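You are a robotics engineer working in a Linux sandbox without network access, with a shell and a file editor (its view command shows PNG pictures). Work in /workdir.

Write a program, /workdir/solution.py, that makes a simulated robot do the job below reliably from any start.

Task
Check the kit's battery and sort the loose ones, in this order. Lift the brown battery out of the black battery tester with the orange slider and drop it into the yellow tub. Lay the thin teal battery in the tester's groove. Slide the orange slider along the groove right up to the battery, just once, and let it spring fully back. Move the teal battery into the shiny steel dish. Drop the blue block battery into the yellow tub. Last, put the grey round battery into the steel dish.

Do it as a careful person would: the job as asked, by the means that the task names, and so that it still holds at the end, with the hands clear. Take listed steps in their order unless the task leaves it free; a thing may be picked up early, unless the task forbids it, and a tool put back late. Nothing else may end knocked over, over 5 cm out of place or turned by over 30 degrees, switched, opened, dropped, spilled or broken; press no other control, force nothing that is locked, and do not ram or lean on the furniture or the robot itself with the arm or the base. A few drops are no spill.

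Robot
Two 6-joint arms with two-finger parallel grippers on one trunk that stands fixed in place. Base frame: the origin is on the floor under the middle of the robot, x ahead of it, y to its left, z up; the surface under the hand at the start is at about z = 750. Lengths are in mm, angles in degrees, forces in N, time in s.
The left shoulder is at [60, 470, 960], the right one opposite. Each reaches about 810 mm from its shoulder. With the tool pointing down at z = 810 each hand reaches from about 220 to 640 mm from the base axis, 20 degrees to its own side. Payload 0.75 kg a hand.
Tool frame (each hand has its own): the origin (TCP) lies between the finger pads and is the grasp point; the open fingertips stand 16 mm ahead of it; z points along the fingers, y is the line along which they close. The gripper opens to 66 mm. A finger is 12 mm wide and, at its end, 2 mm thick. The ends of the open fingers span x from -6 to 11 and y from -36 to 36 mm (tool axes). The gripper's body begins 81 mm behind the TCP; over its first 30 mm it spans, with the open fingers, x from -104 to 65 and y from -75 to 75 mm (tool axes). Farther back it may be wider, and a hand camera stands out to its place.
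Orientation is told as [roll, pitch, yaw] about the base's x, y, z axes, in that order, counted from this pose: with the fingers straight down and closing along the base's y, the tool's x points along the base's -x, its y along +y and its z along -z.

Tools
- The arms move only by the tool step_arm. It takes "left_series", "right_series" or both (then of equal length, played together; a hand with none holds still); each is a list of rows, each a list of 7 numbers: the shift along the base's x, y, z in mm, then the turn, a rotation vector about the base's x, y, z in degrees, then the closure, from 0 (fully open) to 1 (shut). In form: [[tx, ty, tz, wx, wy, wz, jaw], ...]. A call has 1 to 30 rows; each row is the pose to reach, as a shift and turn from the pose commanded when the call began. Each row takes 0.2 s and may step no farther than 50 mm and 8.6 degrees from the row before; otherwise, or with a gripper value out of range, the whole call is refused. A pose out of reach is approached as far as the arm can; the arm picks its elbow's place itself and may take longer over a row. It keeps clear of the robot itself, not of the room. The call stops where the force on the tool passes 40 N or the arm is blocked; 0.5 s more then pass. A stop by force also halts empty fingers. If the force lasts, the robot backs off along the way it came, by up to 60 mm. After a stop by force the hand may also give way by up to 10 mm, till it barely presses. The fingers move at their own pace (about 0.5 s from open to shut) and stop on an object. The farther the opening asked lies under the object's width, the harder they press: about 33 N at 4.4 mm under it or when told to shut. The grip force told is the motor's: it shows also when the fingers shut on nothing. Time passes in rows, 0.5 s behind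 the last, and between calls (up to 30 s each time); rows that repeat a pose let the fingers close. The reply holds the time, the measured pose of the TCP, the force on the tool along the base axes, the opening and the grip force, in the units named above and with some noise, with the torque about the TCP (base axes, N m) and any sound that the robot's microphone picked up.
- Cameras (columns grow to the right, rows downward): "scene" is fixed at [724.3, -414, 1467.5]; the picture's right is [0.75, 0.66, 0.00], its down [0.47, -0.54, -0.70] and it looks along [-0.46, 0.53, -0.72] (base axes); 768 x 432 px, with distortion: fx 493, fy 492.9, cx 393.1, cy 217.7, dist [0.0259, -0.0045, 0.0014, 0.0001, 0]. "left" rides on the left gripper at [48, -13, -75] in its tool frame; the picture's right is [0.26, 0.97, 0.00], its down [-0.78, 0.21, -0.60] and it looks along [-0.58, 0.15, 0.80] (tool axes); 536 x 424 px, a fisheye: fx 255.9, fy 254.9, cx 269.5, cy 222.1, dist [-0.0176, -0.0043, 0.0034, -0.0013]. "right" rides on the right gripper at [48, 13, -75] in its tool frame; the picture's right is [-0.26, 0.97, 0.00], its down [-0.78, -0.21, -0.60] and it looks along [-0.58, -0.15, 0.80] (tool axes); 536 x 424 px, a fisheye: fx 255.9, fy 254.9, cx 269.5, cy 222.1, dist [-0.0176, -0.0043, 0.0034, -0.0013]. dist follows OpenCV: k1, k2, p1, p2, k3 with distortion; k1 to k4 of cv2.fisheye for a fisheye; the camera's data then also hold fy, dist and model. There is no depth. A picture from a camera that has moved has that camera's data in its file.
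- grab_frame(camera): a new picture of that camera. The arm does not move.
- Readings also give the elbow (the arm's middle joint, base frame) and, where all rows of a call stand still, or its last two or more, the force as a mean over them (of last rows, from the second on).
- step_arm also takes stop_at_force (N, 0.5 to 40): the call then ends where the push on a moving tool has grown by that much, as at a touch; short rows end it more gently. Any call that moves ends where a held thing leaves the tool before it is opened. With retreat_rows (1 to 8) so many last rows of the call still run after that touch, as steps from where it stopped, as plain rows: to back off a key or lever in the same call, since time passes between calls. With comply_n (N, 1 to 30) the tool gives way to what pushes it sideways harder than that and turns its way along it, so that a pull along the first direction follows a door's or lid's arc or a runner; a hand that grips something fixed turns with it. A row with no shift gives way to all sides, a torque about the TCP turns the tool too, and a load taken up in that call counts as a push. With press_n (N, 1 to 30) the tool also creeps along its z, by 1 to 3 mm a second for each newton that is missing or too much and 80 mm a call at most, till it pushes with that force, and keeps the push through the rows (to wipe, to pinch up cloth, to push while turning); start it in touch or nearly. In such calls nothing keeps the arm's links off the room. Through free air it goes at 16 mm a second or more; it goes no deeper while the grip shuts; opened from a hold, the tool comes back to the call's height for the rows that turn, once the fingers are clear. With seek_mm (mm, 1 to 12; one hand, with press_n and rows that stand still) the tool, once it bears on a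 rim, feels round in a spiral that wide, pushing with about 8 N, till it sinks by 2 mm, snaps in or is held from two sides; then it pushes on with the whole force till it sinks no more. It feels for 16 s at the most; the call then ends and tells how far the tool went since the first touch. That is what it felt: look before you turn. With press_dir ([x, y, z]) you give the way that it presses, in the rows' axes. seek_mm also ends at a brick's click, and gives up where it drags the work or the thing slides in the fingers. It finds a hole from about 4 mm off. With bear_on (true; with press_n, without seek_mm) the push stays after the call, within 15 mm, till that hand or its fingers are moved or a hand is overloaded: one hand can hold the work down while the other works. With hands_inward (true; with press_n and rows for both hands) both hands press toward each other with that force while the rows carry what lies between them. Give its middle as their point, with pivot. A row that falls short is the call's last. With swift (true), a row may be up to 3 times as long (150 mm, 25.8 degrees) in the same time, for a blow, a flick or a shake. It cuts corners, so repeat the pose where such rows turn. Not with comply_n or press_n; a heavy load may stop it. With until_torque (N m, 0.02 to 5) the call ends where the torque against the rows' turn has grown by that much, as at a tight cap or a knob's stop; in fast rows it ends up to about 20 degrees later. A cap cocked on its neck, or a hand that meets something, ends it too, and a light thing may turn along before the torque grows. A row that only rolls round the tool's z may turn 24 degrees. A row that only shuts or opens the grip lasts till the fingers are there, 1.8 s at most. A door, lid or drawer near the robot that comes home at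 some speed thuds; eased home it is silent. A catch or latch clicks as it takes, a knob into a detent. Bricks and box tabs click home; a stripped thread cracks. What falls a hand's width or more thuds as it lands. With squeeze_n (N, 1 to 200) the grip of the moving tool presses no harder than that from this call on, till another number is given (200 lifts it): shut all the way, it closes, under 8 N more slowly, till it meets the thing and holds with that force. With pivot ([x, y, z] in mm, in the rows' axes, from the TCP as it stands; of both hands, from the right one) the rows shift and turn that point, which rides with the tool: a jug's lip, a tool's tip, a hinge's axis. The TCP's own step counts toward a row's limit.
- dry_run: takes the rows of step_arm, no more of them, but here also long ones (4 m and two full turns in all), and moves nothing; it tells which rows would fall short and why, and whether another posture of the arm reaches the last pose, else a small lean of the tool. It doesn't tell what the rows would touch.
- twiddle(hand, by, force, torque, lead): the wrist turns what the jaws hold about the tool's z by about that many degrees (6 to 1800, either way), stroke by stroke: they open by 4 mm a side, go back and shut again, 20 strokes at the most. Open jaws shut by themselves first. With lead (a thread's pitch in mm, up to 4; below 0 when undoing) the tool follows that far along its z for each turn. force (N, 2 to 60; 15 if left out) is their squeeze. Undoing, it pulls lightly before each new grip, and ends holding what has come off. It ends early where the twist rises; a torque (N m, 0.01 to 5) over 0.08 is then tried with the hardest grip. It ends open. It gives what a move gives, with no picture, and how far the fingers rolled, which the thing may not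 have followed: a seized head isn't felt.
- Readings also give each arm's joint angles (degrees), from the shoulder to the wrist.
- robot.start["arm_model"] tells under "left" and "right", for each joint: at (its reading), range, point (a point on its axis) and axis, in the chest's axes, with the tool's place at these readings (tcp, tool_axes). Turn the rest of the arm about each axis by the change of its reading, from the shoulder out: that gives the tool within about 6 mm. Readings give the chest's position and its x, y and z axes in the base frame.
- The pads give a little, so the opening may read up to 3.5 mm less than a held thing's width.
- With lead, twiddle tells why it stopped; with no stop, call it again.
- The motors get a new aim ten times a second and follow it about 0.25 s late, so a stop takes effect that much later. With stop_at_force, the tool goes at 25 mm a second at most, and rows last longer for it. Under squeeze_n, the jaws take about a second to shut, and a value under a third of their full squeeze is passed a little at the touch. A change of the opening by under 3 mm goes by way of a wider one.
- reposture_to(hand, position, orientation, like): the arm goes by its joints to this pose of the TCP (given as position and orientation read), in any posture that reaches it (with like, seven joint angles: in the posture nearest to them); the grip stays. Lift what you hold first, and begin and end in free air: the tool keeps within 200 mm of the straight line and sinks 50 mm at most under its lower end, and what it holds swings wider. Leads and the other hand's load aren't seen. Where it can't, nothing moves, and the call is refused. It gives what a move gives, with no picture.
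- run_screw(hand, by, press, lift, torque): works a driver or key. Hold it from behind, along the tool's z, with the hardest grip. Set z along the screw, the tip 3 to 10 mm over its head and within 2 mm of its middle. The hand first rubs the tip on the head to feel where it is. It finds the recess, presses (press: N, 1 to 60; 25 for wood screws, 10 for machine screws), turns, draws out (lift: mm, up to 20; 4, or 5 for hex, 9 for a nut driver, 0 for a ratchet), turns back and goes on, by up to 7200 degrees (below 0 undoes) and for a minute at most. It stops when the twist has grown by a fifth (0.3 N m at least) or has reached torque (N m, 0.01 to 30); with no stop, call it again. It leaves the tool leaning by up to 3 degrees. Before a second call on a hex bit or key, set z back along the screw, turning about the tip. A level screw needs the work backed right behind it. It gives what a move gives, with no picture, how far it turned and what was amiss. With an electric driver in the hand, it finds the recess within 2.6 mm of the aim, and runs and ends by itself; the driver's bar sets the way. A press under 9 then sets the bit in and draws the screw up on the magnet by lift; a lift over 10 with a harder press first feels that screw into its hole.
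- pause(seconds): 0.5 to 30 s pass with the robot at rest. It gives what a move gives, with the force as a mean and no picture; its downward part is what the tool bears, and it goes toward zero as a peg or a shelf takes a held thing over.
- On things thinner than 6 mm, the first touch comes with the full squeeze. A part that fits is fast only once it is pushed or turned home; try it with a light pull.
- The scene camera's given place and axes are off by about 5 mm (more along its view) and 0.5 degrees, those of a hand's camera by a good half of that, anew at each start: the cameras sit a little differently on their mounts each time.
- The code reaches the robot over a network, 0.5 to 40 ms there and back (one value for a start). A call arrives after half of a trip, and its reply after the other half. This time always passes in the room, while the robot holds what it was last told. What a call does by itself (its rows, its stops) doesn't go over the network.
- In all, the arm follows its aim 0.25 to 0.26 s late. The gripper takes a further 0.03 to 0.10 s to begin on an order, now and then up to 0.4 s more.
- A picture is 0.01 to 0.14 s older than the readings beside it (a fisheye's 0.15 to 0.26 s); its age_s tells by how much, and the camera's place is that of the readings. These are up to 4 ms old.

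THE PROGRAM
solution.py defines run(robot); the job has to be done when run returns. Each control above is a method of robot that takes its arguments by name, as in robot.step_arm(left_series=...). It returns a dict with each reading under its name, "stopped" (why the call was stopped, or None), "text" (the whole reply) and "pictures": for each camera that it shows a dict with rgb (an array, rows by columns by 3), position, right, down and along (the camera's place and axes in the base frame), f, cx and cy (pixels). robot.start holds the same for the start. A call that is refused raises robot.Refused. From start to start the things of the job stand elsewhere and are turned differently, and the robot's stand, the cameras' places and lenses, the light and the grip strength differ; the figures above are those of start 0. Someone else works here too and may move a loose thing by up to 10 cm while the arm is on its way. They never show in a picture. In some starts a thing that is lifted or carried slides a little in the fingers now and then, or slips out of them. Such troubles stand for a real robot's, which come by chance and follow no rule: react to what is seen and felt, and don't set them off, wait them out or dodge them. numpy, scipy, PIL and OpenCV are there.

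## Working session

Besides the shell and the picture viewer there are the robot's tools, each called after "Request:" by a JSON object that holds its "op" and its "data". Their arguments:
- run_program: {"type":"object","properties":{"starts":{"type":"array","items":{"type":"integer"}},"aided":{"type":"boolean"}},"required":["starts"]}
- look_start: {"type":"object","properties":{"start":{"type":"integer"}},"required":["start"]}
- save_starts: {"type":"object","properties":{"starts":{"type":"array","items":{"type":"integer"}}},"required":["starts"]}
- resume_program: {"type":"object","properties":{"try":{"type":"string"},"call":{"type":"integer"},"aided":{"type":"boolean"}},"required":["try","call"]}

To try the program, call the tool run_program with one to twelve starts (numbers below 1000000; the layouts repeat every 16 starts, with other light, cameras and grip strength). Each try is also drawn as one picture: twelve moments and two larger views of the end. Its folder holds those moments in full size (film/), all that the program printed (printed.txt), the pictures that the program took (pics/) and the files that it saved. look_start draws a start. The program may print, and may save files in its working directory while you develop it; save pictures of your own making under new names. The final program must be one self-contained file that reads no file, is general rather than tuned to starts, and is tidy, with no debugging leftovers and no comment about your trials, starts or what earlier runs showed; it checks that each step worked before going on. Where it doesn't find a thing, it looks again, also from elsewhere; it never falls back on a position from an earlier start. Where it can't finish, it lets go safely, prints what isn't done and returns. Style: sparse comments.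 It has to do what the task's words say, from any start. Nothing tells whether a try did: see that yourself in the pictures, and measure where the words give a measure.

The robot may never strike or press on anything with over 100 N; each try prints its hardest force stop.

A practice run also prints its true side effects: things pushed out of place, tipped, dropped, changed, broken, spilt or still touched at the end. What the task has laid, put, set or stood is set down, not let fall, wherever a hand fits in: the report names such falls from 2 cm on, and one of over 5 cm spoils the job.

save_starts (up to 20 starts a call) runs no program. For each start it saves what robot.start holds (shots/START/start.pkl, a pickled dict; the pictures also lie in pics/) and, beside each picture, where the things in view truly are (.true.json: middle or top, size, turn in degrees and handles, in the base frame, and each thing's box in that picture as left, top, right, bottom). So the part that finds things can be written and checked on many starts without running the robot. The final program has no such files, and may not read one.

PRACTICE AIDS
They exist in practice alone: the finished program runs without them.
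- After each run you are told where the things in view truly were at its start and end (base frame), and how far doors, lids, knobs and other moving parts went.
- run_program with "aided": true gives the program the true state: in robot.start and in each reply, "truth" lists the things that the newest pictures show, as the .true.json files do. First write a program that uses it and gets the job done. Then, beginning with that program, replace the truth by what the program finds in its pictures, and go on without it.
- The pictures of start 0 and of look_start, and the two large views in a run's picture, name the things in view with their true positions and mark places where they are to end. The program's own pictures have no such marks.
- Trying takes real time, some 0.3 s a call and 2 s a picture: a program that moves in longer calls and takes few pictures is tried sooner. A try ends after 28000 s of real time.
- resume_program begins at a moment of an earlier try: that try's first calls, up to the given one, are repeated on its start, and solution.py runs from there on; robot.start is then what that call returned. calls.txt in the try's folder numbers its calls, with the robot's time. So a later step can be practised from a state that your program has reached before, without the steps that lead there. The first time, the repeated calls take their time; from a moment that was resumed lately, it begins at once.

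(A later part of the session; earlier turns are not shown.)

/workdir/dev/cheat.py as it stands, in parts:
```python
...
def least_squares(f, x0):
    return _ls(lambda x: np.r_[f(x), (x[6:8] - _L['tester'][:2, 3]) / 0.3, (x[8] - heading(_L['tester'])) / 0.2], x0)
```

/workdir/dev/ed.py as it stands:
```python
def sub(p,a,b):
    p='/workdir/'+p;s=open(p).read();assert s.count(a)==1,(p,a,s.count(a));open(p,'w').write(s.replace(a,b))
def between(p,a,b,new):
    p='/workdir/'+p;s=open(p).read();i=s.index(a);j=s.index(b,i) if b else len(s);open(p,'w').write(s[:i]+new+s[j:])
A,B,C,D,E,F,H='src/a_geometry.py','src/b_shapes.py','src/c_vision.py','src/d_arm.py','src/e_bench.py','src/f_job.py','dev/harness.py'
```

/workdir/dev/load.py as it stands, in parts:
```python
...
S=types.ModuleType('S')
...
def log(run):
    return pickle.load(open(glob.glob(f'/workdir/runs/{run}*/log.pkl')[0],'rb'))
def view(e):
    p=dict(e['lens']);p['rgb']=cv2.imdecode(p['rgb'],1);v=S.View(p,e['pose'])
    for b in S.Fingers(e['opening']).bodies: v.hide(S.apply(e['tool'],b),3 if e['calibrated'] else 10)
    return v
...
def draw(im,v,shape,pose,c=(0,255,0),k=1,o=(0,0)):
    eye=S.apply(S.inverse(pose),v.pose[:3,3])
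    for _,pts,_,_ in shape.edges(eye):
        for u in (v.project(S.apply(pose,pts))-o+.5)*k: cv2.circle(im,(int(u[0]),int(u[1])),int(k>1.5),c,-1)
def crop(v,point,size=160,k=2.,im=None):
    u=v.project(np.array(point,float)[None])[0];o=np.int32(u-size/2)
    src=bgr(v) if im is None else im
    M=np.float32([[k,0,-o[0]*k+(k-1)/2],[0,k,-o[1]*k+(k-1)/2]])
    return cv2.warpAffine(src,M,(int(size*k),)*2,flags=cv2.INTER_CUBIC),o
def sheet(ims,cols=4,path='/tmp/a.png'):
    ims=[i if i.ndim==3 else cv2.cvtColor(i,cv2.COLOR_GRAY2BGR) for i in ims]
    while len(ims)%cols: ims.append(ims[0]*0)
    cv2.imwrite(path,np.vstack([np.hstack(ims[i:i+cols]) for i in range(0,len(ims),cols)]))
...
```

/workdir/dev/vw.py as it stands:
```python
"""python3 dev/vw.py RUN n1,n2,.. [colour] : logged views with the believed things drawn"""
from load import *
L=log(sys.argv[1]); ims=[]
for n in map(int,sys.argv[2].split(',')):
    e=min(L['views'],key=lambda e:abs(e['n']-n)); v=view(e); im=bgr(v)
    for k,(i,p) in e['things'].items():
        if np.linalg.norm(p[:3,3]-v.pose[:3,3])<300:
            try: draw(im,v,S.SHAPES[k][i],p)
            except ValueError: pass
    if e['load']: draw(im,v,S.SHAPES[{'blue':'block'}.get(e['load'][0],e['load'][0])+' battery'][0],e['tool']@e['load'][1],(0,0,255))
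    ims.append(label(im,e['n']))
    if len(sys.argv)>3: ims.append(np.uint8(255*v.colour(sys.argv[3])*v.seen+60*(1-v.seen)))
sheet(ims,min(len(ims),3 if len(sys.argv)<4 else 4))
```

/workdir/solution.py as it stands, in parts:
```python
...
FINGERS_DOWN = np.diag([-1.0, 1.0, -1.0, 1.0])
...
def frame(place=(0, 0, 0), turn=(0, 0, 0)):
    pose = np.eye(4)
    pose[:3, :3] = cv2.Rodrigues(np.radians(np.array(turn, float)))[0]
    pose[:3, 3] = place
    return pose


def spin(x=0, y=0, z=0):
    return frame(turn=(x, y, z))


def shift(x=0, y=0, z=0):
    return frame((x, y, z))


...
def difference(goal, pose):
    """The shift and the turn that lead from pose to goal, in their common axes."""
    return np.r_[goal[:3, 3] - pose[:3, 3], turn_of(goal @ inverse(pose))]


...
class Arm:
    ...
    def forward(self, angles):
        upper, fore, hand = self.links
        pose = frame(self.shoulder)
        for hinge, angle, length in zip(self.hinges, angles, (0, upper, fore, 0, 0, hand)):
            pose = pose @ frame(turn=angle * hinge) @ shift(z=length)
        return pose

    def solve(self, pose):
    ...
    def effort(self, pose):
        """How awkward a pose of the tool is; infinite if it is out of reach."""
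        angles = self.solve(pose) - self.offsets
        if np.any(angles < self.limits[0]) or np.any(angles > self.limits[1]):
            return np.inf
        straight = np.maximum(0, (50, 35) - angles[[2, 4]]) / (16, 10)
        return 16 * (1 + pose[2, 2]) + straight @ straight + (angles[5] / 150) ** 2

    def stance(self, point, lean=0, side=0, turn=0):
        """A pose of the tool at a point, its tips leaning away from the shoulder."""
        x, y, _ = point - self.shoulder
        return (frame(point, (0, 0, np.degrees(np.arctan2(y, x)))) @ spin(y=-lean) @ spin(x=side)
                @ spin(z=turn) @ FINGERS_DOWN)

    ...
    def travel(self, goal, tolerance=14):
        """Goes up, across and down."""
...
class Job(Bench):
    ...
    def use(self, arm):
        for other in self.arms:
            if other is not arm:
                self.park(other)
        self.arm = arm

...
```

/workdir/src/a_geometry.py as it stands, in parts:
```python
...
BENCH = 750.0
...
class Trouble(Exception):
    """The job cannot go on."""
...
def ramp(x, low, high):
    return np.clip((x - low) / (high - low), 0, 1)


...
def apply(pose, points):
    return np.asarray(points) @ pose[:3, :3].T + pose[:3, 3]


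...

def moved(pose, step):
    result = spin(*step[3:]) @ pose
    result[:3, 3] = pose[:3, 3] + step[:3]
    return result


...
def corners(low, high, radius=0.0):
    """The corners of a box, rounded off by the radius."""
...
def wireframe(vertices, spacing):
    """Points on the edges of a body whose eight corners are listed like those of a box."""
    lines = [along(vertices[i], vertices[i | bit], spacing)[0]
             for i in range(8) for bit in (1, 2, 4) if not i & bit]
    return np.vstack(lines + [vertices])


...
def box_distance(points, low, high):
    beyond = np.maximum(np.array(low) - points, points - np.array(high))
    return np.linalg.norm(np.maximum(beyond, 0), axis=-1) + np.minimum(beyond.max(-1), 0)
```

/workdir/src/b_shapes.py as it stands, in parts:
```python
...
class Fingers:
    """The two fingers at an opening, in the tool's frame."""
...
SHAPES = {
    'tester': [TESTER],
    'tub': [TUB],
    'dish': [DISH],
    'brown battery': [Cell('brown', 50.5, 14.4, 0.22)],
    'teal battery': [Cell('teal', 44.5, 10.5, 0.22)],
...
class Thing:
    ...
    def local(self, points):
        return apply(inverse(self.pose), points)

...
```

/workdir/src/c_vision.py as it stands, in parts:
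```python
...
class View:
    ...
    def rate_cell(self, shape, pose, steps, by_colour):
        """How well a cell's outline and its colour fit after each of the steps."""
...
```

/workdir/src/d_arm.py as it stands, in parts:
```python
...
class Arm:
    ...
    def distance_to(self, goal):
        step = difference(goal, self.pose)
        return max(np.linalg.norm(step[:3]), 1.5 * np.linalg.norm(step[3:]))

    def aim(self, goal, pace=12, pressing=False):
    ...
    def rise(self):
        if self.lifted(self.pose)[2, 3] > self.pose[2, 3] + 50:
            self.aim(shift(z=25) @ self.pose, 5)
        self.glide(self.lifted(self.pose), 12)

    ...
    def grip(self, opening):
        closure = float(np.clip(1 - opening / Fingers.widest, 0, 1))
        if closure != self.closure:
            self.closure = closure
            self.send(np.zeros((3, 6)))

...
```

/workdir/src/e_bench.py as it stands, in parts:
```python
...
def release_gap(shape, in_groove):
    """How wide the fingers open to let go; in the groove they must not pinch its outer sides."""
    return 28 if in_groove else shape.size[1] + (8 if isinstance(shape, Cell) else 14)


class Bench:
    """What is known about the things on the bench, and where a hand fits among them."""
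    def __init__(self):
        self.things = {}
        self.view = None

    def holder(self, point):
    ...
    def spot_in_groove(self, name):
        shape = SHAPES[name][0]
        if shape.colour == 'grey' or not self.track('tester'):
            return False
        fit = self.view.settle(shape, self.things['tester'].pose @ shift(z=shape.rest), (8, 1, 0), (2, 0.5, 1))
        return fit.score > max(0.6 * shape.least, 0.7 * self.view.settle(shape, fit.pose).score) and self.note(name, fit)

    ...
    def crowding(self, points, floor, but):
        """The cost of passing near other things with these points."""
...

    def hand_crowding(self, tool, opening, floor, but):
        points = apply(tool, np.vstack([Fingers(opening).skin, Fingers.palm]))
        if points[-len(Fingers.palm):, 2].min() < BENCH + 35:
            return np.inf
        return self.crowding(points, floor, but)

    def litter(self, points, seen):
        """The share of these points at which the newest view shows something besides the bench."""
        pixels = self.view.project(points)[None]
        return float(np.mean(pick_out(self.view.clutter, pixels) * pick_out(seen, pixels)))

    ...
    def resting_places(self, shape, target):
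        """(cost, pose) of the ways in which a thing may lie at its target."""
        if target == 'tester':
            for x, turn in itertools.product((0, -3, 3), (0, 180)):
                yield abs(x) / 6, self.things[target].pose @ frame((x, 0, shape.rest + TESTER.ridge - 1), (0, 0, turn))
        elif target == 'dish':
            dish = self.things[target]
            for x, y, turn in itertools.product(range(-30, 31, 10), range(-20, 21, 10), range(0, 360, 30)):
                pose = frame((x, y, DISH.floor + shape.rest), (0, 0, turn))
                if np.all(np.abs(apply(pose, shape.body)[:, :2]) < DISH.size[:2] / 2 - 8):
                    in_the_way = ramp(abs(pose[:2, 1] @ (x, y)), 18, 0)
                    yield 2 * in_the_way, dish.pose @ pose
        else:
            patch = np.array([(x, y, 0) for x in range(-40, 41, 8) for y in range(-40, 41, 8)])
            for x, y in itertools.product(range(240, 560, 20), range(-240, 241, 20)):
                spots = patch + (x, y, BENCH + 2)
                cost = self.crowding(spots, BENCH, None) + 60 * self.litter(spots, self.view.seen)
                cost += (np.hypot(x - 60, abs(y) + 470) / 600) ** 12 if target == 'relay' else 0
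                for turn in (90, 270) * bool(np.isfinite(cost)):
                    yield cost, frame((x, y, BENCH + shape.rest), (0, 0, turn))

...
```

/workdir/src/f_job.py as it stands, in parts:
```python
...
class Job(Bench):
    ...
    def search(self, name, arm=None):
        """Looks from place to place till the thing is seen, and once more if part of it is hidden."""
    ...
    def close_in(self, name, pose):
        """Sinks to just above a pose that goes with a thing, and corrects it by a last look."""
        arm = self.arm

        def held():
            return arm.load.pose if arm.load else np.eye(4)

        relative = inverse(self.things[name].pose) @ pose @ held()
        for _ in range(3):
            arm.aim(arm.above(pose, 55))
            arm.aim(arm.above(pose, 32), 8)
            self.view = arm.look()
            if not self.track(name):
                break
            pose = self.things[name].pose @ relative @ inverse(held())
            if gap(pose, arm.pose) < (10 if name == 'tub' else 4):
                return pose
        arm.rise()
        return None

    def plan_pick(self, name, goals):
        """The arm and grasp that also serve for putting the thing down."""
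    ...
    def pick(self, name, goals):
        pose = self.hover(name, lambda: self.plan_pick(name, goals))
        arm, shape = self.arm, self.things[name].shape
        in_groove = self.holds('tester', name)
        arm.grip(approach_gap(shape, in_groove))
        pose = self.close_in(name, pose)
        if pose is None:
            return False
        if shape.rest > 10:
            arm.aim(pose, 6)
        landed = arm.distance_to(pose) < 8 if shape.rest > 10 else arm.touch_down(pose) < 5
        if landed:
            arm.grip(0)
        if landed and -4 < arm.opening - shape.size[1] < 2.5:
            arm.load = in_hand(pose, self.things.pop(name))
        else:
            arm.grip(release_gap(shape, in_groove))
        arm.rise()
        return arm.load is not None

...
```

View /workdir/runs/015_start3/film.png

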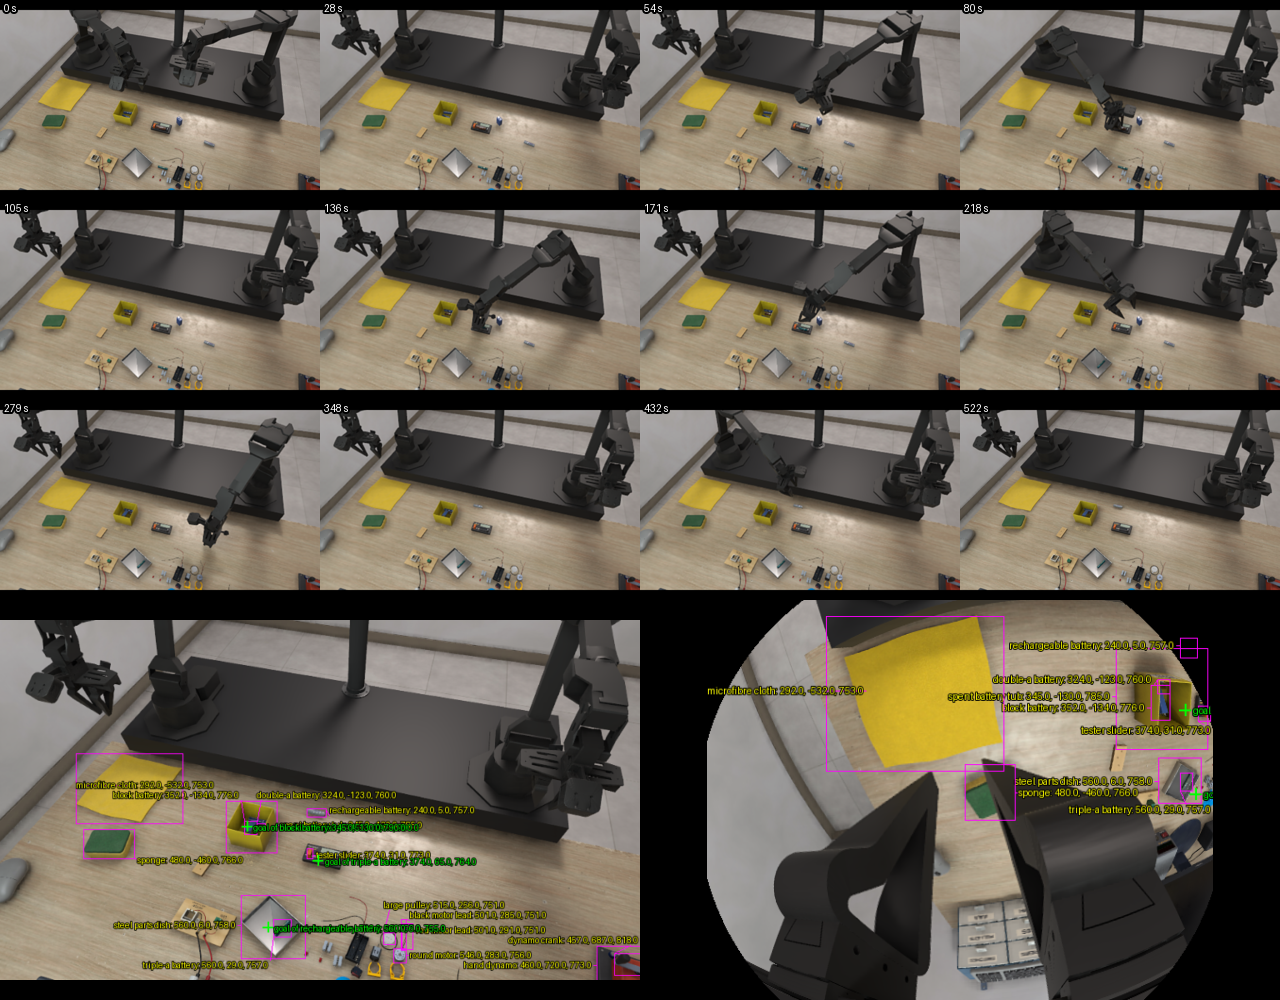

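```bash
cd /workdir; cat src/*.py > solution.py; cat >> solution.py <<'EOF'


def run(robot):
    job = Job(robot)
    np.set_printoptions(precision=0, suppress=True)
    first = True
    for arm, turn, sign in ((job.arms[1], -90, -1), (job.arms[0], 90, 1)):
        job.use(arm)
        arm.travel(arm.stance(np.array([300, 0, 900.])))
        for x in (200, 220, 240, 260, 280):
            out = []
            for lean in (0, 14, 28):
                pose = frame((x, 5, 768)) @ spin(z=turn) @ spin(y=-lean) @ FINGERS_DOWN
                row = difference(pose, arm.forward(arm.angles + arm.lead))
                r = robot.dry_run(**{arm.side + '_series': [[*map(float, row), 0.0]]})
                if first: print({k: v for k, v in r.items() if k != 'pictures'}); first = False
                print(arm.side, x, lean, arm.solve(pose), r['text'][:230].replace('\n', ' | '))
EOF
```

```text
(no output)
```

Request:
{"op": "run_program", "data": {"starts": [3], "aided": true}}

```text
start 3: the program ran to its end; ended at 18 s after 35 calls; force stops 0; side effects: none; picture: runs/016_start3/film.png
truly, at the start (base frame, mm): double-a battery middle [370.0, 61.0, 771.0], turned -90.0 degrees; spent battery tub middle [345.0, -130.0, 785.0], turned -90.0 degrees; triple-a battery middle [549.0, 124.0, 755.0], turned -90.0 degrees; tester groove top [370.0, 61.0, 764.0], turned -90.0 degrees; tester slider middle [370.0, 28.0, 773.0], slid to -0.0 (shut 0.0, open 14.0); steel parts dish middle [559.0, 8.0, 758.0], turned -116.0 degrees; block battery middle [309.0, 138.0, 774.0], turned -127.0 degrees; rechargeable battery middle [382.0, 299.0, 757.0], turned -99.0 degrees; double-a battery middle [325.0, -130.0, 760.0], turned -82.0 degrees; triple-a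 battery middle [368.0, -124.0, 758.0], turned -86.0 degrees; triple-a battery middle [348.0, -133.0, 758.0], turned -99.0 degrees; battery tester middle [360.0, 60.0, 764.0], turned -90.0 degrees; drilled plywood offcut middle [465.0, -212.0, 754.0], turned -8.0 degrees; red holder lead middle [476.0, 186.0, 751.0]; test jig middle [595.0, -145.0, 764.0], turned -94.0 degrees; sprung jaw middle [601.0, -174.0, 767.0], slid to -0.0 (shut 0.0, open 3.0)
truly, at the end (base frame, mm): double-a battery middle [370.0, 61.0, 771.0], turned -90.0 degrees; spent battery tub middle [345.0, -130.0, 785.0], turned -90.0 degrees; triple-a battery middle [549.0, 124.0, 755.0], turned -90.0 degrees; tester groove top [370.0, 61.0, 764.0], turned -90.0 degrees; tester slider middle [370.0, 28.0, 773.0], slid to -0.0 (shut 0.0, open 14.0); steel parts dish middle [559.0, 8.0, 758.0], turned -116.0 degrees; block battery middle [309.0, 138.0, 774.0], turned -127.0 degrees; rechargeable battery middle [382.0, 299.0, 757.0], turned -99.0 degrees; battery tester middle [360.0, 60.0, 764.0], turned -90.0 degrees; double-a battery middle [325.0, -130.0, 760.0], turned -82.0 degrees; triple-a battery middle [348.0, -133.0, 758.0], turned -99.0 degrees; triple-a battery middle [368.0, -124.0, 758.0], turned -86.0 degrees; red holder lead middle [476.0, 186.0, 751.0]; black holder lead middle [505.0, 164.0, 751.0]; drilled plywood offcut middle [465.0, -212.0, 754.0], turned -8.0 degrees; connector lever eight middle [576.0, 129.0, 761.0], turned to -0.0 degrees (shut 0.0, open 16.0)
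truly, parts that move: tester slider slides from 0 (shut) to 14 (open) mm: -0 at the start, -0 to -0 on the way, -0 at the end; sprung jaw slides from 0 (shut) to 3 (open) mm: -0 at the start, -0 to -0 on the way, -0 at the end; dynamo crank turns from 0 (shut) to 360 (open) degrees: 0 at the start, 0 to 0 on the way, 0 at the end; connector lever eight turns from 0 (shut) to 16 (open) degrees: -0 at the start, -0 to -0 on the way, -0 at the end
64.  46.  94. -40.  19.  61.] every row is in reach
left 260 0 [-67.  56.  67.   0.  57.  23.] every row is in reach
left 260 14 [-64.  50.  81. -10.  37.  33.] every row is in reach
left 260 28 [-62.  47.  92. -39.  21.  63.] every row is in reach
left 280 0 [-65.  58.  64.   0.  59.  25.] every row is in reach
left 280 14 [-62.  51.  78. -10.  39.  35.] every row is in reach
left 280 28 [-59.  48.  89. -38.  23.  64.] every row is in reach
right 200 0 [ 74.  54.  70.   0.  55. -16.] right hand would fall short: row 1 (row 1: the arm would meet the robot's body; short by 46.0 mm and 7.0 degrees; no clear posture reaches the last pose from here)
right 200 14 [ 72.  48.  84.   8.  34. -24.] right hand would fall short: row 1 (row 1: the arm would meet the robot's body; short by 47.0 mm and 8.0 degrees; no clear posture reaches the last pose from here)
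right 200 28 [ 70.  45.  96.  37.  16. -54.] right hand would fall short: row 1 (row 1: the arm would meet the robot's body; short by 50.0 mm and 11.0 degrees; no clear posture reaches the last pose from here)
right 220 0 [ 71.  55.  68.   0.  56. -19.] right hand would fall short: row 1 (row 1: the arm would meet the robot's body; short by 26.0 mm and 4.0 degrees; no clear posture reaches the last pose from here; it does with the tool turned by [0.0, 30.0, 1.0] degrees about the
right 220 14 [ 69.  49.  82.   8.  36. -27.] right hand would fall short: row 1 (row 1: the arm would meet the robot's body; short by 29.0 mm and 5.0 degrees; no clear posture reaches the last pose from here; it does with the tool turned by [-21.0, 20.0, 6.0] degrees about t
right 220 28 [ 67.  46.  94.  37.  18. -56.] right hand would fall short: row 1 (row 1: the arm would meet the robot's body; short by 32.0 mm and 7.0 degrees; no clear posture reaches the last pose from here; it does with the tool turned by [-21.0, 18.0, 11.0] degrees about 
right 240 0 [ 69.  56.  66.   0.  57. -21.] every row is in reach
right 240 14 [ 67.  50.  80.   9.  37. -29.] every row is in reach
right 240 28 [ 65.  47.  92.  37.  19. -58.] every row is in reach
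right 260 0 [ 67.  58.  63.   0.  59. -23.] every row is in reach
right 260 14 [ 65.  51.  78.  10.  38. -32.] every row is in reach
right 260 28 [ 62.  48.  89.  37.  21. -60.] every row is in reach
right 280 0 [ 65.  59.  60.   0.  60. -25.] every row is in reach
right 280 14 [ 63.  53.  75.  10.  40. -34.] every row is in reach
right 280 28 [ 60.  49.  87.  36.  23. -61.] every row is in reach
```

```bash
cd /workdir; cat src/*.py > solution.py; cat >> solution.py <<'EOF'


def run(robot):
    import re, pickle
    job = Job(robot); rng = np.random.default_rng(0); out = []
    for arm, s in ((job.arms[1], 1), (job.arms[0], -1)):
        job.use(arm)
        arm.travel(arm.stance(np.array([330, s * 100, 900.])))
        origin = arm.forward(arm.angles + arm.lead)
        n = 0
        while n < 110:
            p = np.array([340, s * rng.uniform(-100, 400), rng.choice([768, 768, 790, 830, 870])])
            pose = arm.stance(p, rng.uniform(-30, 30), rng.uniform(-30, 30), rng.uniform(-140, 140))
            if not all(np.isfinite(arm.effort(shift(x=-d) @ pose)) for d in (0, 80, 160)): continue
            n += 1
            rows = [difference(q, origin) for q in (shift(z=60) @ pose, pose, shift(x=-220) @ pose)]
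            t = robot.dry_run(**{arm.side + '_series': [[*map(float, r), 0.7] for r in rows]})['text']
            out.append((arm.side, pose, t))
    pickle.dump(out, open('map.pkl', 'wb'))
EOF
```

```text
(no output)
```

Request:
{"op": "run_program", "data": {"starts": [4], "aided": true}}

```text
start 4: the program ran to its end; ended at 20 s after 224 calls; force stops 0; side effects: none; picture: runs/017_start4/film.png
truly, at the start (base frame, mm): double-a battery middle [420.0, 11.0, 771.0], turned -90.0 degrees; spent battery tub middle [395.0, -180.0, 785.0], turned -90.0 degrees; triple-a battery middle [599.0, 74.0, 755.0], turned -90.0 degrees; tester groove top [420.0, 11.0, 764.0], turned -90.0 degrees; tester slider middle [420.0, -22.0, 773.0], slid to -0.0 (shut 0.0, open 14.0); steel parts dish middle [517.0, -61.0, 758.0], turned 81.0 degrees; block battery middle [350.0, 93.0, 774.0], turned -9.0 degrees; rechargeable battery middle [410.0, 202.0, 757.0], turned -105.0 degrees; double-a battery middle [375.0, -180.0, 760.0], turned -82.0 degrees; triple-a battery middle [398.0, -183.0, 758.0], turned -99.0 degrees; triple-a battery middle [418.0, -174.0, 758.0], turned -86.0 degrees; battery tester middle [410.0, 10.0, 764.0], turned -90.0 degrees; drilled plywood offcut middle [515.0, -262.0, 754.0], turned -8.0 degrees; red holder lead middle [526.0, 136.0, 751.0]; black holder lead middle [555.0, 114.0, 751.0]; test jig middle [645.0, -195.0, 764.0], turned -94.0 degrees
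truly, at the end (base frame, mm): double-a battery middle [420.0, 11.0, 771.0], turned -90.0 degrees; spent battery tub middle [395.0, -180.0, 785.0], turned -90.0 degrees; triple-a battery middle [599.0, 74.0, 755.0], turned -90.0 degrees; tester groove top [420.0, 11.0, 764.0], turned -90.0 degrees; tester slider middle [420.0, -22.0, 773.0], slid to -0.0 (shut 0.0, open 14.0); steel parts dish middle [517.0, -61.0, 758.0], turned 81.0 degrees; block battery middle [350.0, 93.0, 774.0], turned -9.0 degrees; rechargeable battery middle [410.0, 202.0, 757.0], turned -105.0 degrees; double-a battery middle [375.0, -180.0, 760.0], turned -82.0 degrees; triple-a battery middle [398.0, -183.0, 758.0], turned -99.0 degrees; triple-a battery middle [418.0, -174.0, 758.0], turned -86.0 degrees; battery tester middle [410.0, 10.0, 764.0], turned -90.0 degrees; drilled plywood offcut middle [515.0, -262.0, 754.0], turned -8.0 degrees; red holder lead middle [526.0, 136.0, 751.0]; black holder lead middle [555.0, 114.0, 751.0]; dynamo crank middle [507.0, 637.0, 818.0], turned to 0.0 degrees (shut 0.0, open 360.0)
truly, parts that move: tester slider slides from 0 (shut) to 14 (open) mm: -0 at the start, -0 to -0 on the way, -0 at the end; dynamo crank turns from 0 (shut) to 360 (open) degrees: 0 at the start, 0 to 0 on the way, 0 at the end
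```

```bash
cd /workdir; cat > dev/stand.py <<'EOF'
from load import *
import re,collections
D=pickle.load(open(glob.glob('/workdir/runs/017*/map.pkl')[0],'rb'))
print(collections.Counter(re.sub(r'[-\d.]+','N',t)[:110] for _,_,t in D).most_common(8))
P=[]
for side,pose,t in D:
    m=re.search(r"short: row 3 \(row 3: the arm would meet the robot's body; short by ([\d.]+) mm",t)
    if m: P.append(S.shift(x=-220+float(m[1]))@pose)
P=np.array(P); print(len(P))
for z in (768,790,830,870):
    x=P[P[:,2,3]==z,0,3]; print(z,len(x),np.percentile(x,[0,25,50,75,100]).round() if len(x) else '')
pickle.dump(P,open('/tmp/P.pkl','wb'))
EOF
python3 dev/stand.py
```

```text
[("right hand would fall short: row N (row N: the arm would meet the robot's body; short by N mm and N degrees; n", 92), ("left hand would fall short: row N (row N: the arm would meet the robot's body; short by N mm and N degrees; no", 84), ('every row is in reach', 44)]
176
768 70 [190. 215. 230. 245. 332.]
790 45 [196. 213. 226. 242. 284.]
830 55 [160. 201. 209. 215. 227.]
870 6 [134. 167. 177. 186. 204.]
```

```bash
cd /workdir; cat > /tmp/t.py <<'EOF'
import sys; sys.path.insert(0,'/workdir/dev')
from load import *
from scipy.optimize import least_squares
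P=pickle.load(open('/tmp/P.pkl','rb')); np.set_printoptions(precision=1,suppress=True)
# spheres along the tool axis against a box x<X, z<Z
def dist(x,P):
    X,Z=x[:2]; out=[]
    for p in P:
        t=np.linspace(0,1,12)[:,None]; a=np.array([x[2],0,x[3]]); b=np.array([x[4],0,x[5]]); r=x[6]+(x[7]-x[6])*t[:,0]
        q=S.apply(p,a+(b-a)*t); out.append((S.box_distance(q,(-500,-900,0),(X,900,Z))-r).min())
    return np.array(out)
best=None
for Z in (790,810,830):
    f=least_squares(lambda x:np.r_[dist(x,P),(x[0]-160)/5],[160,Z,0,0,0,-150,40,70],loss='soft_l1',f_scale=3); r=dist(f.x,P); print(f.x,np.percentile(r,[0,5,25,50,75,95,100]))
r=dist(f.x,P)
for i in np.argsort(-np.abs(r))[:6]: print(r[i].round(),P[i][:3,3],P[i][:3,2].round(2).tolist(),P[i][:3,0].round(2).tolist())
EOF
python3 /tmp/t.py
```

```text
[ 260.9  875.2   -4.4    6.9  -10.6 -144.7  -49.9   -0. ] [-26.  -17.8  -3.   -0.    3.6  10.7  41.4]
[ 257.5  876.4   -4.6   -5.1  -14.3 -191.2  -41.    13.6] [-23.9 -16.7  -3.1   0.2   2.9  10.2  41.2]
[ 147.   799.1   -4.3   -9.8  -14.4 -198.7   72.9  148.7] [-29.8 -22.2  -6.9   0.1   6.    9.8  22.3]
-30.0 [214.  293.5 768. ] [-0.01, 0.46, -0.89] [0.93, 0.32, 0.16]
-29.0 [160.  297.8 830. ] [-0.51, -0.18, -0.84] [-0.25, 0.97, -0.05]
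-27.0 [198.  367.5 768. ] [-0.31, 0.5, -0.81] [0.9, 0.42, -0.08]
-27.0 [281.    9.3 768. ] [0.64, 0.13, -0.76] [-0.73, -0.23, -0.65]
-26.0 [196.   22.6 768. ] [-0.15, 0.6, -0.79] [-0.98, -0.16, 0.06]
-23.0 [261.   -3.4 768. ] [0.38, 0.31, -0.87] [0.81, -0.56, 0.15]
```

```bash
cd /workdir; cat > /tmp/t.py <<'EOF'
import sys; sys.path.insert(0,'/workdir/dev')
from load import *
from scipy.optimize import least_squares
P=pickle.load(open('/tmp/P.pkl','rb')); np.set_printoptions(precision=1,suppress=True)
print(np.sort(P[:,0,3])[40:110])
def dist(x,P):
    X,Z,m=x[:3]
    pts=np.vstack([S.wireframe(S.corners((x[3],-x[4],x[5]),(x[6],x[4],x[7])),15),S.wireframe(S.corners((-x[8],-x[9],-80),(x[8],x[9],x[10])),15)])
    return np.array([S.box_distance(S.apply(p,pts),(-500,-900,0),(X,900,Z)).min()-m for p in P])
for Z in (800,830):
    x0=np.array([150,Z,10,-60,60,-150,60,-70,20,35,16.])
    f=least_squares(lambda x:np.r_[dist(x,P),(x-x0)/10],x0,loss='soft_l1',f_scale=3,diff_step=1e-2); r=dist(f.x,P); print(f.x,np.percentile(r,[0,5,25,50,75,95,100]))
pts=np.vstack([S.Fingers(20).skin,S.Fingers.palm])
for X,Z in ((170,820),(170,850),(190,830),(200,830),(200,860)):
    print(X,Z,np.percentile([S.box_distance(S.apply(p,pts),(-500,-900,0),(X,900,Z)).min() for p in P],[0,5,25,50,75,95,100]))
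EOF
python3 /tmp/t.py
```

```text
[205. 205. 206. 206. 207. 207. 208. 208. 208. 208. 209. 209. 209. 210. 210. 210. 210. 210. 210. 211. 211. 211. 211. 211. 212. 212. 213. 213. 214. 214. 214. 214. 215.
 215. 215. 215. 215. 215. 215. 216. 216. 216. 216. 216. 218. 218. 218. 218. 219. 219. 219. 220. 220. 220. 222. 222. 222. 222. 223. 223. 223. 223. 223. 223. 223. 224.
 224. 224. 225. 225.]
[ 191.5  851.2  -16.4  -49.    62.8 -165.    38.2  -71.9   12.4   49.7    1.7] [-17.8  -9.4  -4.1  -0.1   4.3  12.3  41.5]
[ 208.2  877.3  -32.5  -23.5   60.  -138.8   27.8  -50.4    8.3   37.8   13.9] [-25.   -5.5  -2.1  -0.    1.8   8.4  64. ]
170 820 [-32.3 -15.4   5.   12.9  20.1  26.9  41.8]
170 850 [-57.4 -31.  -11.   -0.4   5.9  18.4  23.4]
190 830 [-42.3 -26.4 -10.5  -5.2   0.4   5.9  22.2]
200 830 [-42.3 -29.3 -16.4 -12.   -6.6  -2.2  21.9]
200 860 [-72.3 -50.7 -31.4 -22.1 -15.5  -8.4  -4.4]
```

```bash
cd /workdir; cat > /tmp/e.py <<'EOF'
import sys; sys.path.insert(0,'/workdir/dev')
from ed import *
sub(A,"UP = np","STAND = ((-300, -700, 0), (195, 700, 835))\nUP = np")
sub(A,"def moved(","""def distance(goal, pose):
    step = difference(goal, pose)
    return max(np.linalg.norm(step[:3]), 1.5 * np.linalg.norm(step[3:]))


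def moved(""")
sub(D,"""        step = difference(goal, self.pose)
        return max(np.linalg.norm(step[:3]), 1.5 * np.linalg.norm(step[3:]))
""","""        return distance(goal, self.pose)
""")
between(E,"    def hand_crowding(","    def litter",'''    def hand_crowding(self, tool, opening, floor, but):
        """The cost of a hand's nearness to things, to the robot's stand and to poses that have failed."""
        points = apply(tool, np.vstack([Fingers(opening).skin, Fingers.palm]))
        to_stand = box_distance(points, *STAND).min()
        if to_stand < 0 or points[-len(Fingers.palm):, 2].min() < BENCH + 35:
            return np.inf
        repeats = sum(distance(tool, pose) < 12 for pose in self.failed)
        return self.crowding(points, floor, but) + 3 * ramp(to_stand, 30, 0) + 4 * repeats

''')
sub(E,"""        self.things = {}
        self.view = None
""","""        self.things, self.failed, self.view = {}, [], None
""")
sub(F,"""        else:
            arm.grip(release_gap(shape, in_groove))
""","""        else:
            self.failed.append(pose)
            arm.grip(release_gap(shape, in_groove))
""")
sub(F,"""                break
            arm.rise()
        else:
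            raise Trouble(f'the {name} cannot be set""","""                break
            self.failed.append(pose)
            arm.rise()
        else:
            raise Trouble(f'the {name} cannot be set""")
sub(E,"range(240, 560, 20), range(-240, 241, 20)","range(260, 560, 20), range(-240, 241, 20)")
EOF
python3 /tmp/e.py; cut -c1-150 runs/015_start5/trace.txt | sed -n '/> bring teal battery dish/,/#119/p'; cut -c1-150 runs/015_start4/trace.txt | sed -n '/#190/,/#196/p'; python3 dev/vw.py 015_start5 109,111,113; cp /tmp/a.png /tmp/b.png; python3 dev/vw.py 015_start4 193 steel; python3 dev/vw.py 015_start5 129 steel; cp /tmp/a.png /tmp/c.png;  python3 dev/vw.py 015_start4 193 steel; python3 -c "
import cv2,numpy as np
cv2.imwrite('/tmp/a.png',np.vstack([cv2.imread('/tmp/a.png'),cv2.imread('/tmp/c.png')]))"
```

```text
 163.8 #98  > bring teal battery dish
 163.8 #98   > pick teal battery ((0 dish) (6 relay))
 163.8 #98      plan_pick teal battery = (right <[381.5  59.  787.5] [89. -0. 20.]>)  [3.5s]
 177.4 #102     track tester = True <[384.2  67.2 764.8] [89.  0. -0.]>1.00 err [10.2  2.2  0.8] -1 [0.1s]
 177.4 #102     track tester = True <[384.2  67.1 764.8] [89.  0. -0.]>1.00 err [10.2  2.1  0.8] -1 [0.0s]
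 177.4 #102     track teal battery = True <[384.   78.6 770.1] [89.  0. -0.]>0.30 err [10.   7.6  1.1] -1 [0.1s]
 177.4 #102     track tester = True <[384.2  67.2 764.8] [89.  0. -0.]>1.00 err [10.2  2.2  0.8] -1 [0.0s]
 177.4 #102     plan_pick teal battery = (right <[383.9  76.8 782.8] [89. -0. 20.]>)  [2.3s]
 181.1 #103     hover teal battery = <[383.9  76.8 782.8] [89. -0. 20.]>  [6.0s]
 185.5 #107     track teal battery = True <[383.1  73.2 770. ] [89.  0. -0.]>0.35 err [9.1 2.2 1. ] -1 [0.0s]
 188.2 #110     track tester = True <[383.9  67.3 763.8] [89.  0. -0.]>1.00 err [ 9.9  2.3 -0.2] -1 [0.1s]
 188.2 #110     track teal battery = True <[383.8  78.3 769.1] [89.  0. -0.]>0.36 err [9.8 7.3 0.1] -1 [0.1s]
 191.1 #113     track teal battery = True <[383.5  73.3 769.1] [88.  0. -0.]>0.25 err [9.5 2.3 0.1] -2 [0.1s]
 194.7 #115     close_in teal battery = None  [0.3s]
 194.7 #115  < pick = False  
 194.7 #115  > pick teal battery ((0 dish) (6 relay))
 194.7 #115     plan_pick teal battery = (right <[383.4  69.4 787.4] [89. -1. 20.]>)  [1.8s]
 198.1 #117     track tester = True <[383.5  67.4 763.9] [89.  0. -0.]>1.00 err [ 9.5  2.4 -0.1] -1 [0.1s]
 198.1 #117     track tester = True <[383.5  67.5 763.9] [89.  0. -0.]>1.00 err [ 9.5  2.5 -0.1] -1 [0.0s]
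 198.1 #117     track teal battery = True <[383.4  73.5 769.2] [89.  0. -0.]>0.23 err [9.4 2.5 0.2] -1 [0.1s]
 198.1 #117     track tester = True <[383.5  67.4 763.9] [89.  0. -0.]>1.00 err [ 9.5  2.4 -0.1] -1 [0.0s]
 198.1 #117     track block battery = True <[315.7 150.4 770.7] [140.   0.  -0.]>0.86 err [ 8.7  5.4 -3.3] -13 [0.0s]
 198.1 #117     plan_pick teal battery = (right <[383.3  69.6 787.5] [89. -0. 20.]>)  [1.8s]
 198.1 #117     hover teal battery = <[383.3  69.6 787.5] [89. -0. 20.]>  [3.8s]
 204.7 #121     track tester = True <[383.4  66.8 763.5] [89.  0. -0.]>1.00 err [ 9.4  1.8 -0.5] -1 [0.1s]
 204.7 #121     track teal battery = True <[383.3  72.8 768.7] [89.  0. -0.]>0.31 err [ 9.3  1.8 -0.3] -1 [0.1s]
 204.7 #121     close_in teal battery = <[383.2  68.9 787. ] [89. -0. 20.]>  [0.1s]
 208.3 #123     touch_down <[383.2  68.9 787. ] [89. -0. 20.]> = 1.68 [ 2.   1.2  1.7 -0.  -0.3  0.1] [0.0s]
 209.6 #124     shut 8.8
 213.4 #126  < pick = True  
 213.4 #126  > put teal battery ((0 dish) (6 relay))
 216.0 #129     track dish = False  [0.0s]
 216.0 #129     spot dish = True <[487.8 -77.3 753.1] [23.  0. -0.]>0.35 err [12.8  3.7 -4.9] -1 [0.4s]
 219.1 #131     track dish = True <[485.1 -77.  755.8] [23.  0. -0.]>0.79 err [10.1  4.  -2.2] -1 [0.0s]
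 219.1 #131     hover dish = <[506.9 -82.2 772.8] [83. -2. 20.]>  [1.2s]
 222.7 #134     track dish = True <[484.9 -78.9 757.4] [23.  0. -0.]>0.91 err [ 9.9  2.1 -0.6] -1 [0.0s]
 222.7 #134     close_in dish = <[506.7 -84.2 774.4] [83. -2. 20.]>  [0.2s]
 226.3 #136     touch_down <[506.7 -84.2 774.4] [83. -2. 20.]> = 1.80 [-0.4  1.5  1.8 -0.1 -0.1  0.1] [0.0s]
 227.6 #137  < put = None  
 227.6 #137  > has_arrived teal battery dish
 233.2 #141     track dish = True <[485.8 -76.2 755.2] [23.  0. -0.]>0.78 err [ 9.8  3.8 -2.8] -1 [0.0s]
 233.2 #141     spot teal battery = True <[507.5 -77.6 755.2] [82.  0. -0.]>0.50 err [ 9.5  1.4 -1.8] -0 [0.7s]
 233.2 #141  < has_arrived = True  
 233.2 #141 < bring = None  
 233.2 #141 > bring block battery tub
 233.2 #141  > pick block battery ((0 tub) (6 relay))
 233.2 #141     plan_pick block battery = (left <[317.7 148.8 779.7] [-40.   0.  -0.]>)  [0.2s]
 241.7 #144     track block battery = True <[316.9 143.  769.5] [152.   0.  -0.]>1.00 err [ 9.9 -2.  -4.5] -1 [0.0s]
 241.7 #144     track tester = True <[383.9  66.7 763.4] [88.  0. -0.]>1.00 err [ 7.9 -3.3 -0.6] -1 [0.0s]
 241.7 #144     plan_pick block battery = (left <[319.2 141.8 778.5] [-28.   0.  -0.]>)  [0.2s]
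 243.3 #145     hover block battery = <[319.2 141.8 778.5] [-28.   0.  -0.]>  [0.5s]
 247.7 #149     track block battery = True <[317.2 143.6 770.5] [156.   0.  -0.]>0.71 err [10.2 -1.4 -3.5] 3 [0.0s]
 247.7 #149     close_in block battery = <[319.6 142.5 779.5] [-24.   0.  -0.]>  [0.1s]
 251.1 #151     shut 16.5
 255.1 #153  < pick = True  
 255.1 #153  > put block battery ((0 tub) (6 relay))
 259.1 #157     track tub = True <[ 352.5 -131.6  785.2] [-0.  0. -0.]>1.00 err [ 7.5 -1.6  0.2] -0 [0.0s]
 259.1 #157     hover tub = <[ 351.5 -129.6  824.3] [-67. -13. -27.]>  [0.1s]
 261.8 #160     track tub = True <[ 353.3 -131.7  784.6] [-1.  0. -0.]>1.00 err [ 8.3 -1.7 -0.4] -1 [0.0s]
 261.8 #160     close_in tub = <[ 352.3 -129.7  823.7] [-68. -12. -28.]>  [0.1s]
 264.9 #162  < put = None  
 264.9 #162  > has_arrived block battery tub
 269.5 #166     track tub = True <[ 352.3 -131.5  785.4] [-1.  0. -0.]>1.00 err [ 7.3 -1.5  0.4] -1 [0.0s]
 269.5 #166     spot block battery = False  [3.4s]
 269.5 #166  < has_arrived = True  
 269.5 #166 < bring = None  
 269.5 #166 > bring grey battery dish
 269.5 #166  > search grey battery None
 277.6 #169     spot grey battery = True <[364.5 192.8 757.2] [170.   0.  -0.]>0.56 err [ 7.5 -1.2  0.2] -0 [0.9s]
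 277.6 #169  < search = True  
 277.6 #169  > pick grey battery ((0 dish) (6 relay))
 277.6 #169     plan_pick grey battery = (left <[367.  192.3 766.5] [-10.   0.  -0.]>)  [2.7s]
 283.8 #171     track grey battery = True <[365.5 193.1 757.2] [169.   0.  -0.]>0.58 err [ 8.5 -0.9  0.2] -1 [0.1s]
 283.8 #171     plan_pick grey battery = (left <[368.1 192.6 766.5] [-11.   0.  -0.]>)  [2.8s]
 283.8 #171     hover grey battery = <[368.1 192.6 766.5] [-11.   0.  -0.]>  [5.6s]
 291.3 #175     track grey battery = False  [0.0s]
 295.1 #177     close_in grey battery = None  [0.1s]
 295.1 #177  < pick = False  
 295.1 #177  > pick grey battery ((0 dish) (6 relay))
 295.1 #177     plan_pick grey battery = (left <[368.1 192.6 766.5] [-11.   0.  -0.]>)  [2.7s]
 299.1 #179     track grey battery = False  [0.0s]
 299.1 #179     spot grey battery = True <[337.4 284.7 757.2] [96.  0. -0.]>0.54 err [10.4 -1.3  0.2] 0 [0.9s]
 299.1 #179     plan_pick grey battery = (left <[337.6 282.1 766.5] [-84.   0.  -0.]>)  [2.9s]
 306.5 #181     track grey battery = True <[336.3 285.6 757.2] [96.  0. -0.]>0.53 err [ 9.3 -0.4  0.2] -0 [0.0s]
 306.5 #181     plan_pick grey battery = (left <[336.5 283.  766.5] [-84.   0.  -0.]>)  [3.1s]
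 306.5 #181     hover grey battery = <[336.5 283.  766.5] [-84.   0.  -0.]>  [9.7s]
 314.5 #185     track grey battery = True <[336.1 284.6 757.2] [96.  0. -0.]>0.51 err [ 9.1 -1.4  0.2] -0 [0.0s]
 314.5 #185     close_in grey battery = <[336.4 282.  766.5] [-84.   0.  -0.]>  [0.1s]
 319.9 #189     touch_down <[336.4 282.  766.5] [-84.   0.  -0.]> = -0.59 [ 0.3  0.8 -0.6  0.2  0.4  0. ] [0.0s]
 321.2 #190     shut 13.0
 325.3 #192  < pick = True  
 325.3 #192  > put grey battery ((0 dish) (6 relay))
 330.4 #196     hover relay = <[240.   -2.6 766.5] [-90.   0.  -0.]>  [0.9s]
 337.4 #198     touch_down <[240.   -2.6 766.5] [-90.   0.  -0.]> = 0.83 [0.2 0.6 0.8 0.3 0.4 0.1] [0.0s]
 338.5 #199  < put = None  
 338.5 #199  > has_arrived grey battery dish
 343.9 #203     spot grey battery = True <[239.6  -0.4 757.2] [90.  0. -0.]>0.60 err [ 7.6 -1.4  0.2] -1 [1.0s]
 343.9 #203  < has_arrived = False  
 343.9 #203  > pick grey battery ((0 dish) (16 relay))
 343.9 #203     plan_pick grey battery = (right <[239.6  -2.8 766.5] [90.  0. -0.]>)  [2.1s]
 355.7 #206     track grey battery = True <[241.1   4.6 757.2] [90.  0. -0.]>0.59 err [9.1 3.6 0.2] -1 [0.0s]
 355.7 #206     plan_pick grey battery = (right <[241.1  12.2 766.5] [90.  0. -0.]>)  [0.6s]
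 357.5 #207     hover grey battery = <[241.1  12.2 766.5] [90.  0. -0.]>  [2.8s]
 362.1 #211     track grey battery = True <[240.6   4.1 757.2] [90.  0. -0.]>0.52 err [8.6 3.1 0.2] -1 [0.0s]
 362.1 #211     close_in grey battery = <[240.6  11.7 766.5] [90.  0. -0.]>  [0.1s]
 365.4 #213     touch_down <[240.6  11.7 766.5] [90.  0. -0.]> = 0.22 [ 0.6 -1.1  0.2 -0.2 -0.3  0.1] [0.0s]
 366.8 #214     shut 12.8
 370.8 #216  < pick = True  
 370.8 #216  > put grey battery ((0 dish) (16 relay))
 373.7 #219     track dish = True <[485.6 -76.9 756.6] [23.  0. -0.]>0.55 err [ 9.6  3.1 -1.4] -1 [0.0s]
 373.7 #219     track dish = True <[485.5 -77.  756.8] [23.  0. -0.]>0.55 err [ 9.5  3.  -1.2] -1 [0.0s]
 373.7 #219     track teal battery = True <[507.6 -77.3 755.6] [83.  0. -0.]>0.58 err [ 9.6  1.7 -1.4] -0 [0.0s]
 373.7 #219     hover dish = <[468.  -77.4 766.8] [83.  0. -0.]>  [0.5s]
 377.4 #222     track dish = True <[484.6 -76.7 755.9] [23.  0. -0.]>0.83 err [ 8.6  3.3 -2.1] -1 [0.0s]
 377.4 #222     close_in dish = <[467.2 -77.1 765.9] [83.  0. -0.]>  [0.2s]
 381.2 #224     touch_down <[467.2 -77.1 765.9] [83.  0. -0.]> = 2.37 [ 1.6  0.   2.4 -0.  -0.4 -0.1] [0.0s]
 382.5 #225  < put = None  
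 382.5 #225  > has_arrived grey battery dish
 387.9 #229     track dish = True <[481.9 -76.7 753.6] [21.  0. -0.]>0.54 err [ 9.9  2.3 -4.4] -3 [0.0s]
 387.9 #229     track dish = True <[481.9 -76.7 753.7] [22.  0. -0.]>0.53 err [ 9.9  2.3 -4.3] -2 [0.0s]
 387.9 #229     spot_in_dish grey battery = True <[465.2 -82.3 754.4] [83.  0. -0.]>0.72 err [ 9.2  1.7 -4.6] -1 [0.7s]
 387.9 #229     spot grey battery = True <[465.2 -82.3 754.4] [83.  0. -0.]>0.72 err [ 9.2  1.7 -4.6] -1 [2.2s]
 387.9 #229  < has_arrived = True  
 387.9 #229 < bring = None  
 387.9 #229 > withdraw
 394.3 #230 < withdraw = None  
 394.3 #230 end
```

View /tmp/a.png

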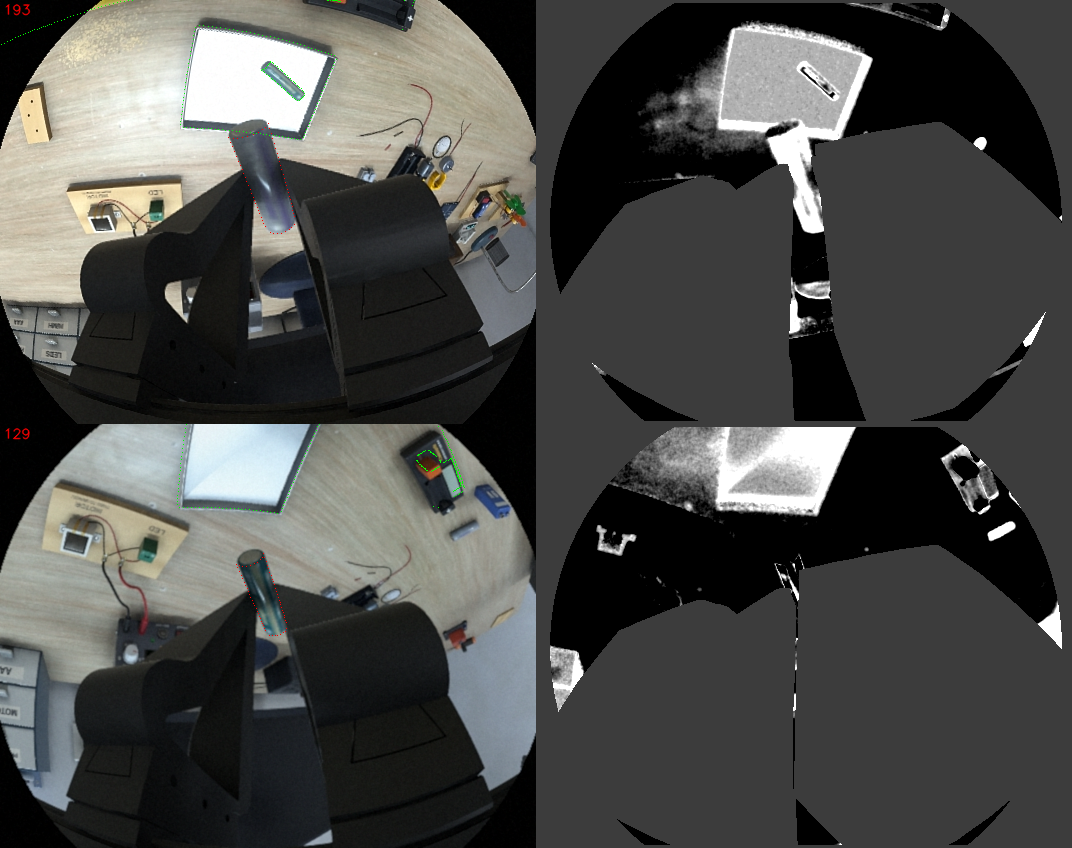

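```bash
cd /workdir; cat > /tmp/t.py <<'EOF'
import sys; sys.path.insert(0,'/workdir/dev')
from veval import *
np.set_printoptions(precision=2,linewidth=250)
L=log('015_start5')
ims=[]
for n in (102,107,110):
    e=[e for e in L['views'] if e['n']==n][0]; v=view(e); sh=S.SHAPES['teal battery'][0]
    b=S.Bench(); b.view=v; b.things={k:S.Thing(S.SHAPES[k][i],p) for k,(i,p) in e['things'].items()}
    b.spot_in_groove('teal battery'); T=b.things['tester']; p=b.things['teal battery'].pose; print(T.place,T.local(p[:3,3]))
    im,o=crop(v,p[:3,3],150,3); draw(im,v,sh,p,(0,255,0),3,o); ims.append(im)
    for a in v.rate_cell(sh,T.pose@S.shift(z=sh.rest),[(x,0,0) for x in range(-2,14)],True): print(a)
sheet(ims,3)
EOF
python3 /tmp/t.py
```

```text
[384.24  67.17 764.78] [11.5   0.5   5.25]
[0.78 0.75 0.7  0.71 0.75 0.78 0.8  0.83 0.83 0.81 0.78 0.74 0.79 0.8  0.79 0.75]
[0.25 0.2  0.22 0.24 0.21 0.23 0.23 0.21 0.24 0.24 0.24 0.28 0.24 0.29 0.36 0.36]
[383.52  67.27 764.  ] [6.   0.25 5.25]
[0.77 0.7  0.68 0.73 0.72 0.7  0.75 0.81 0.83 0.8  0.8  0.79 0.77 0.79 0.78 0.75]
[0.26 0.25 0.29 0.23 0.23 0.27 0.26 0.3  0.36 0.34 0.32 0.31 0.27 0.31 0.39 0.37]
[383.87  67.29 763.85] [11.    0.25  5.25]
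[0.79 0.76 0.71 0.71 0.69 0.7  0.77 0.81 0.83 0.8  0.8  0.8  0.78 0.79 0.78 0.76]
[0.28 0.26 0.24 0.28 0.3  0.24 0.25 0.27 0.34 0.36 0.3  0.28 0.38 0.41 0.42 0.44]
```

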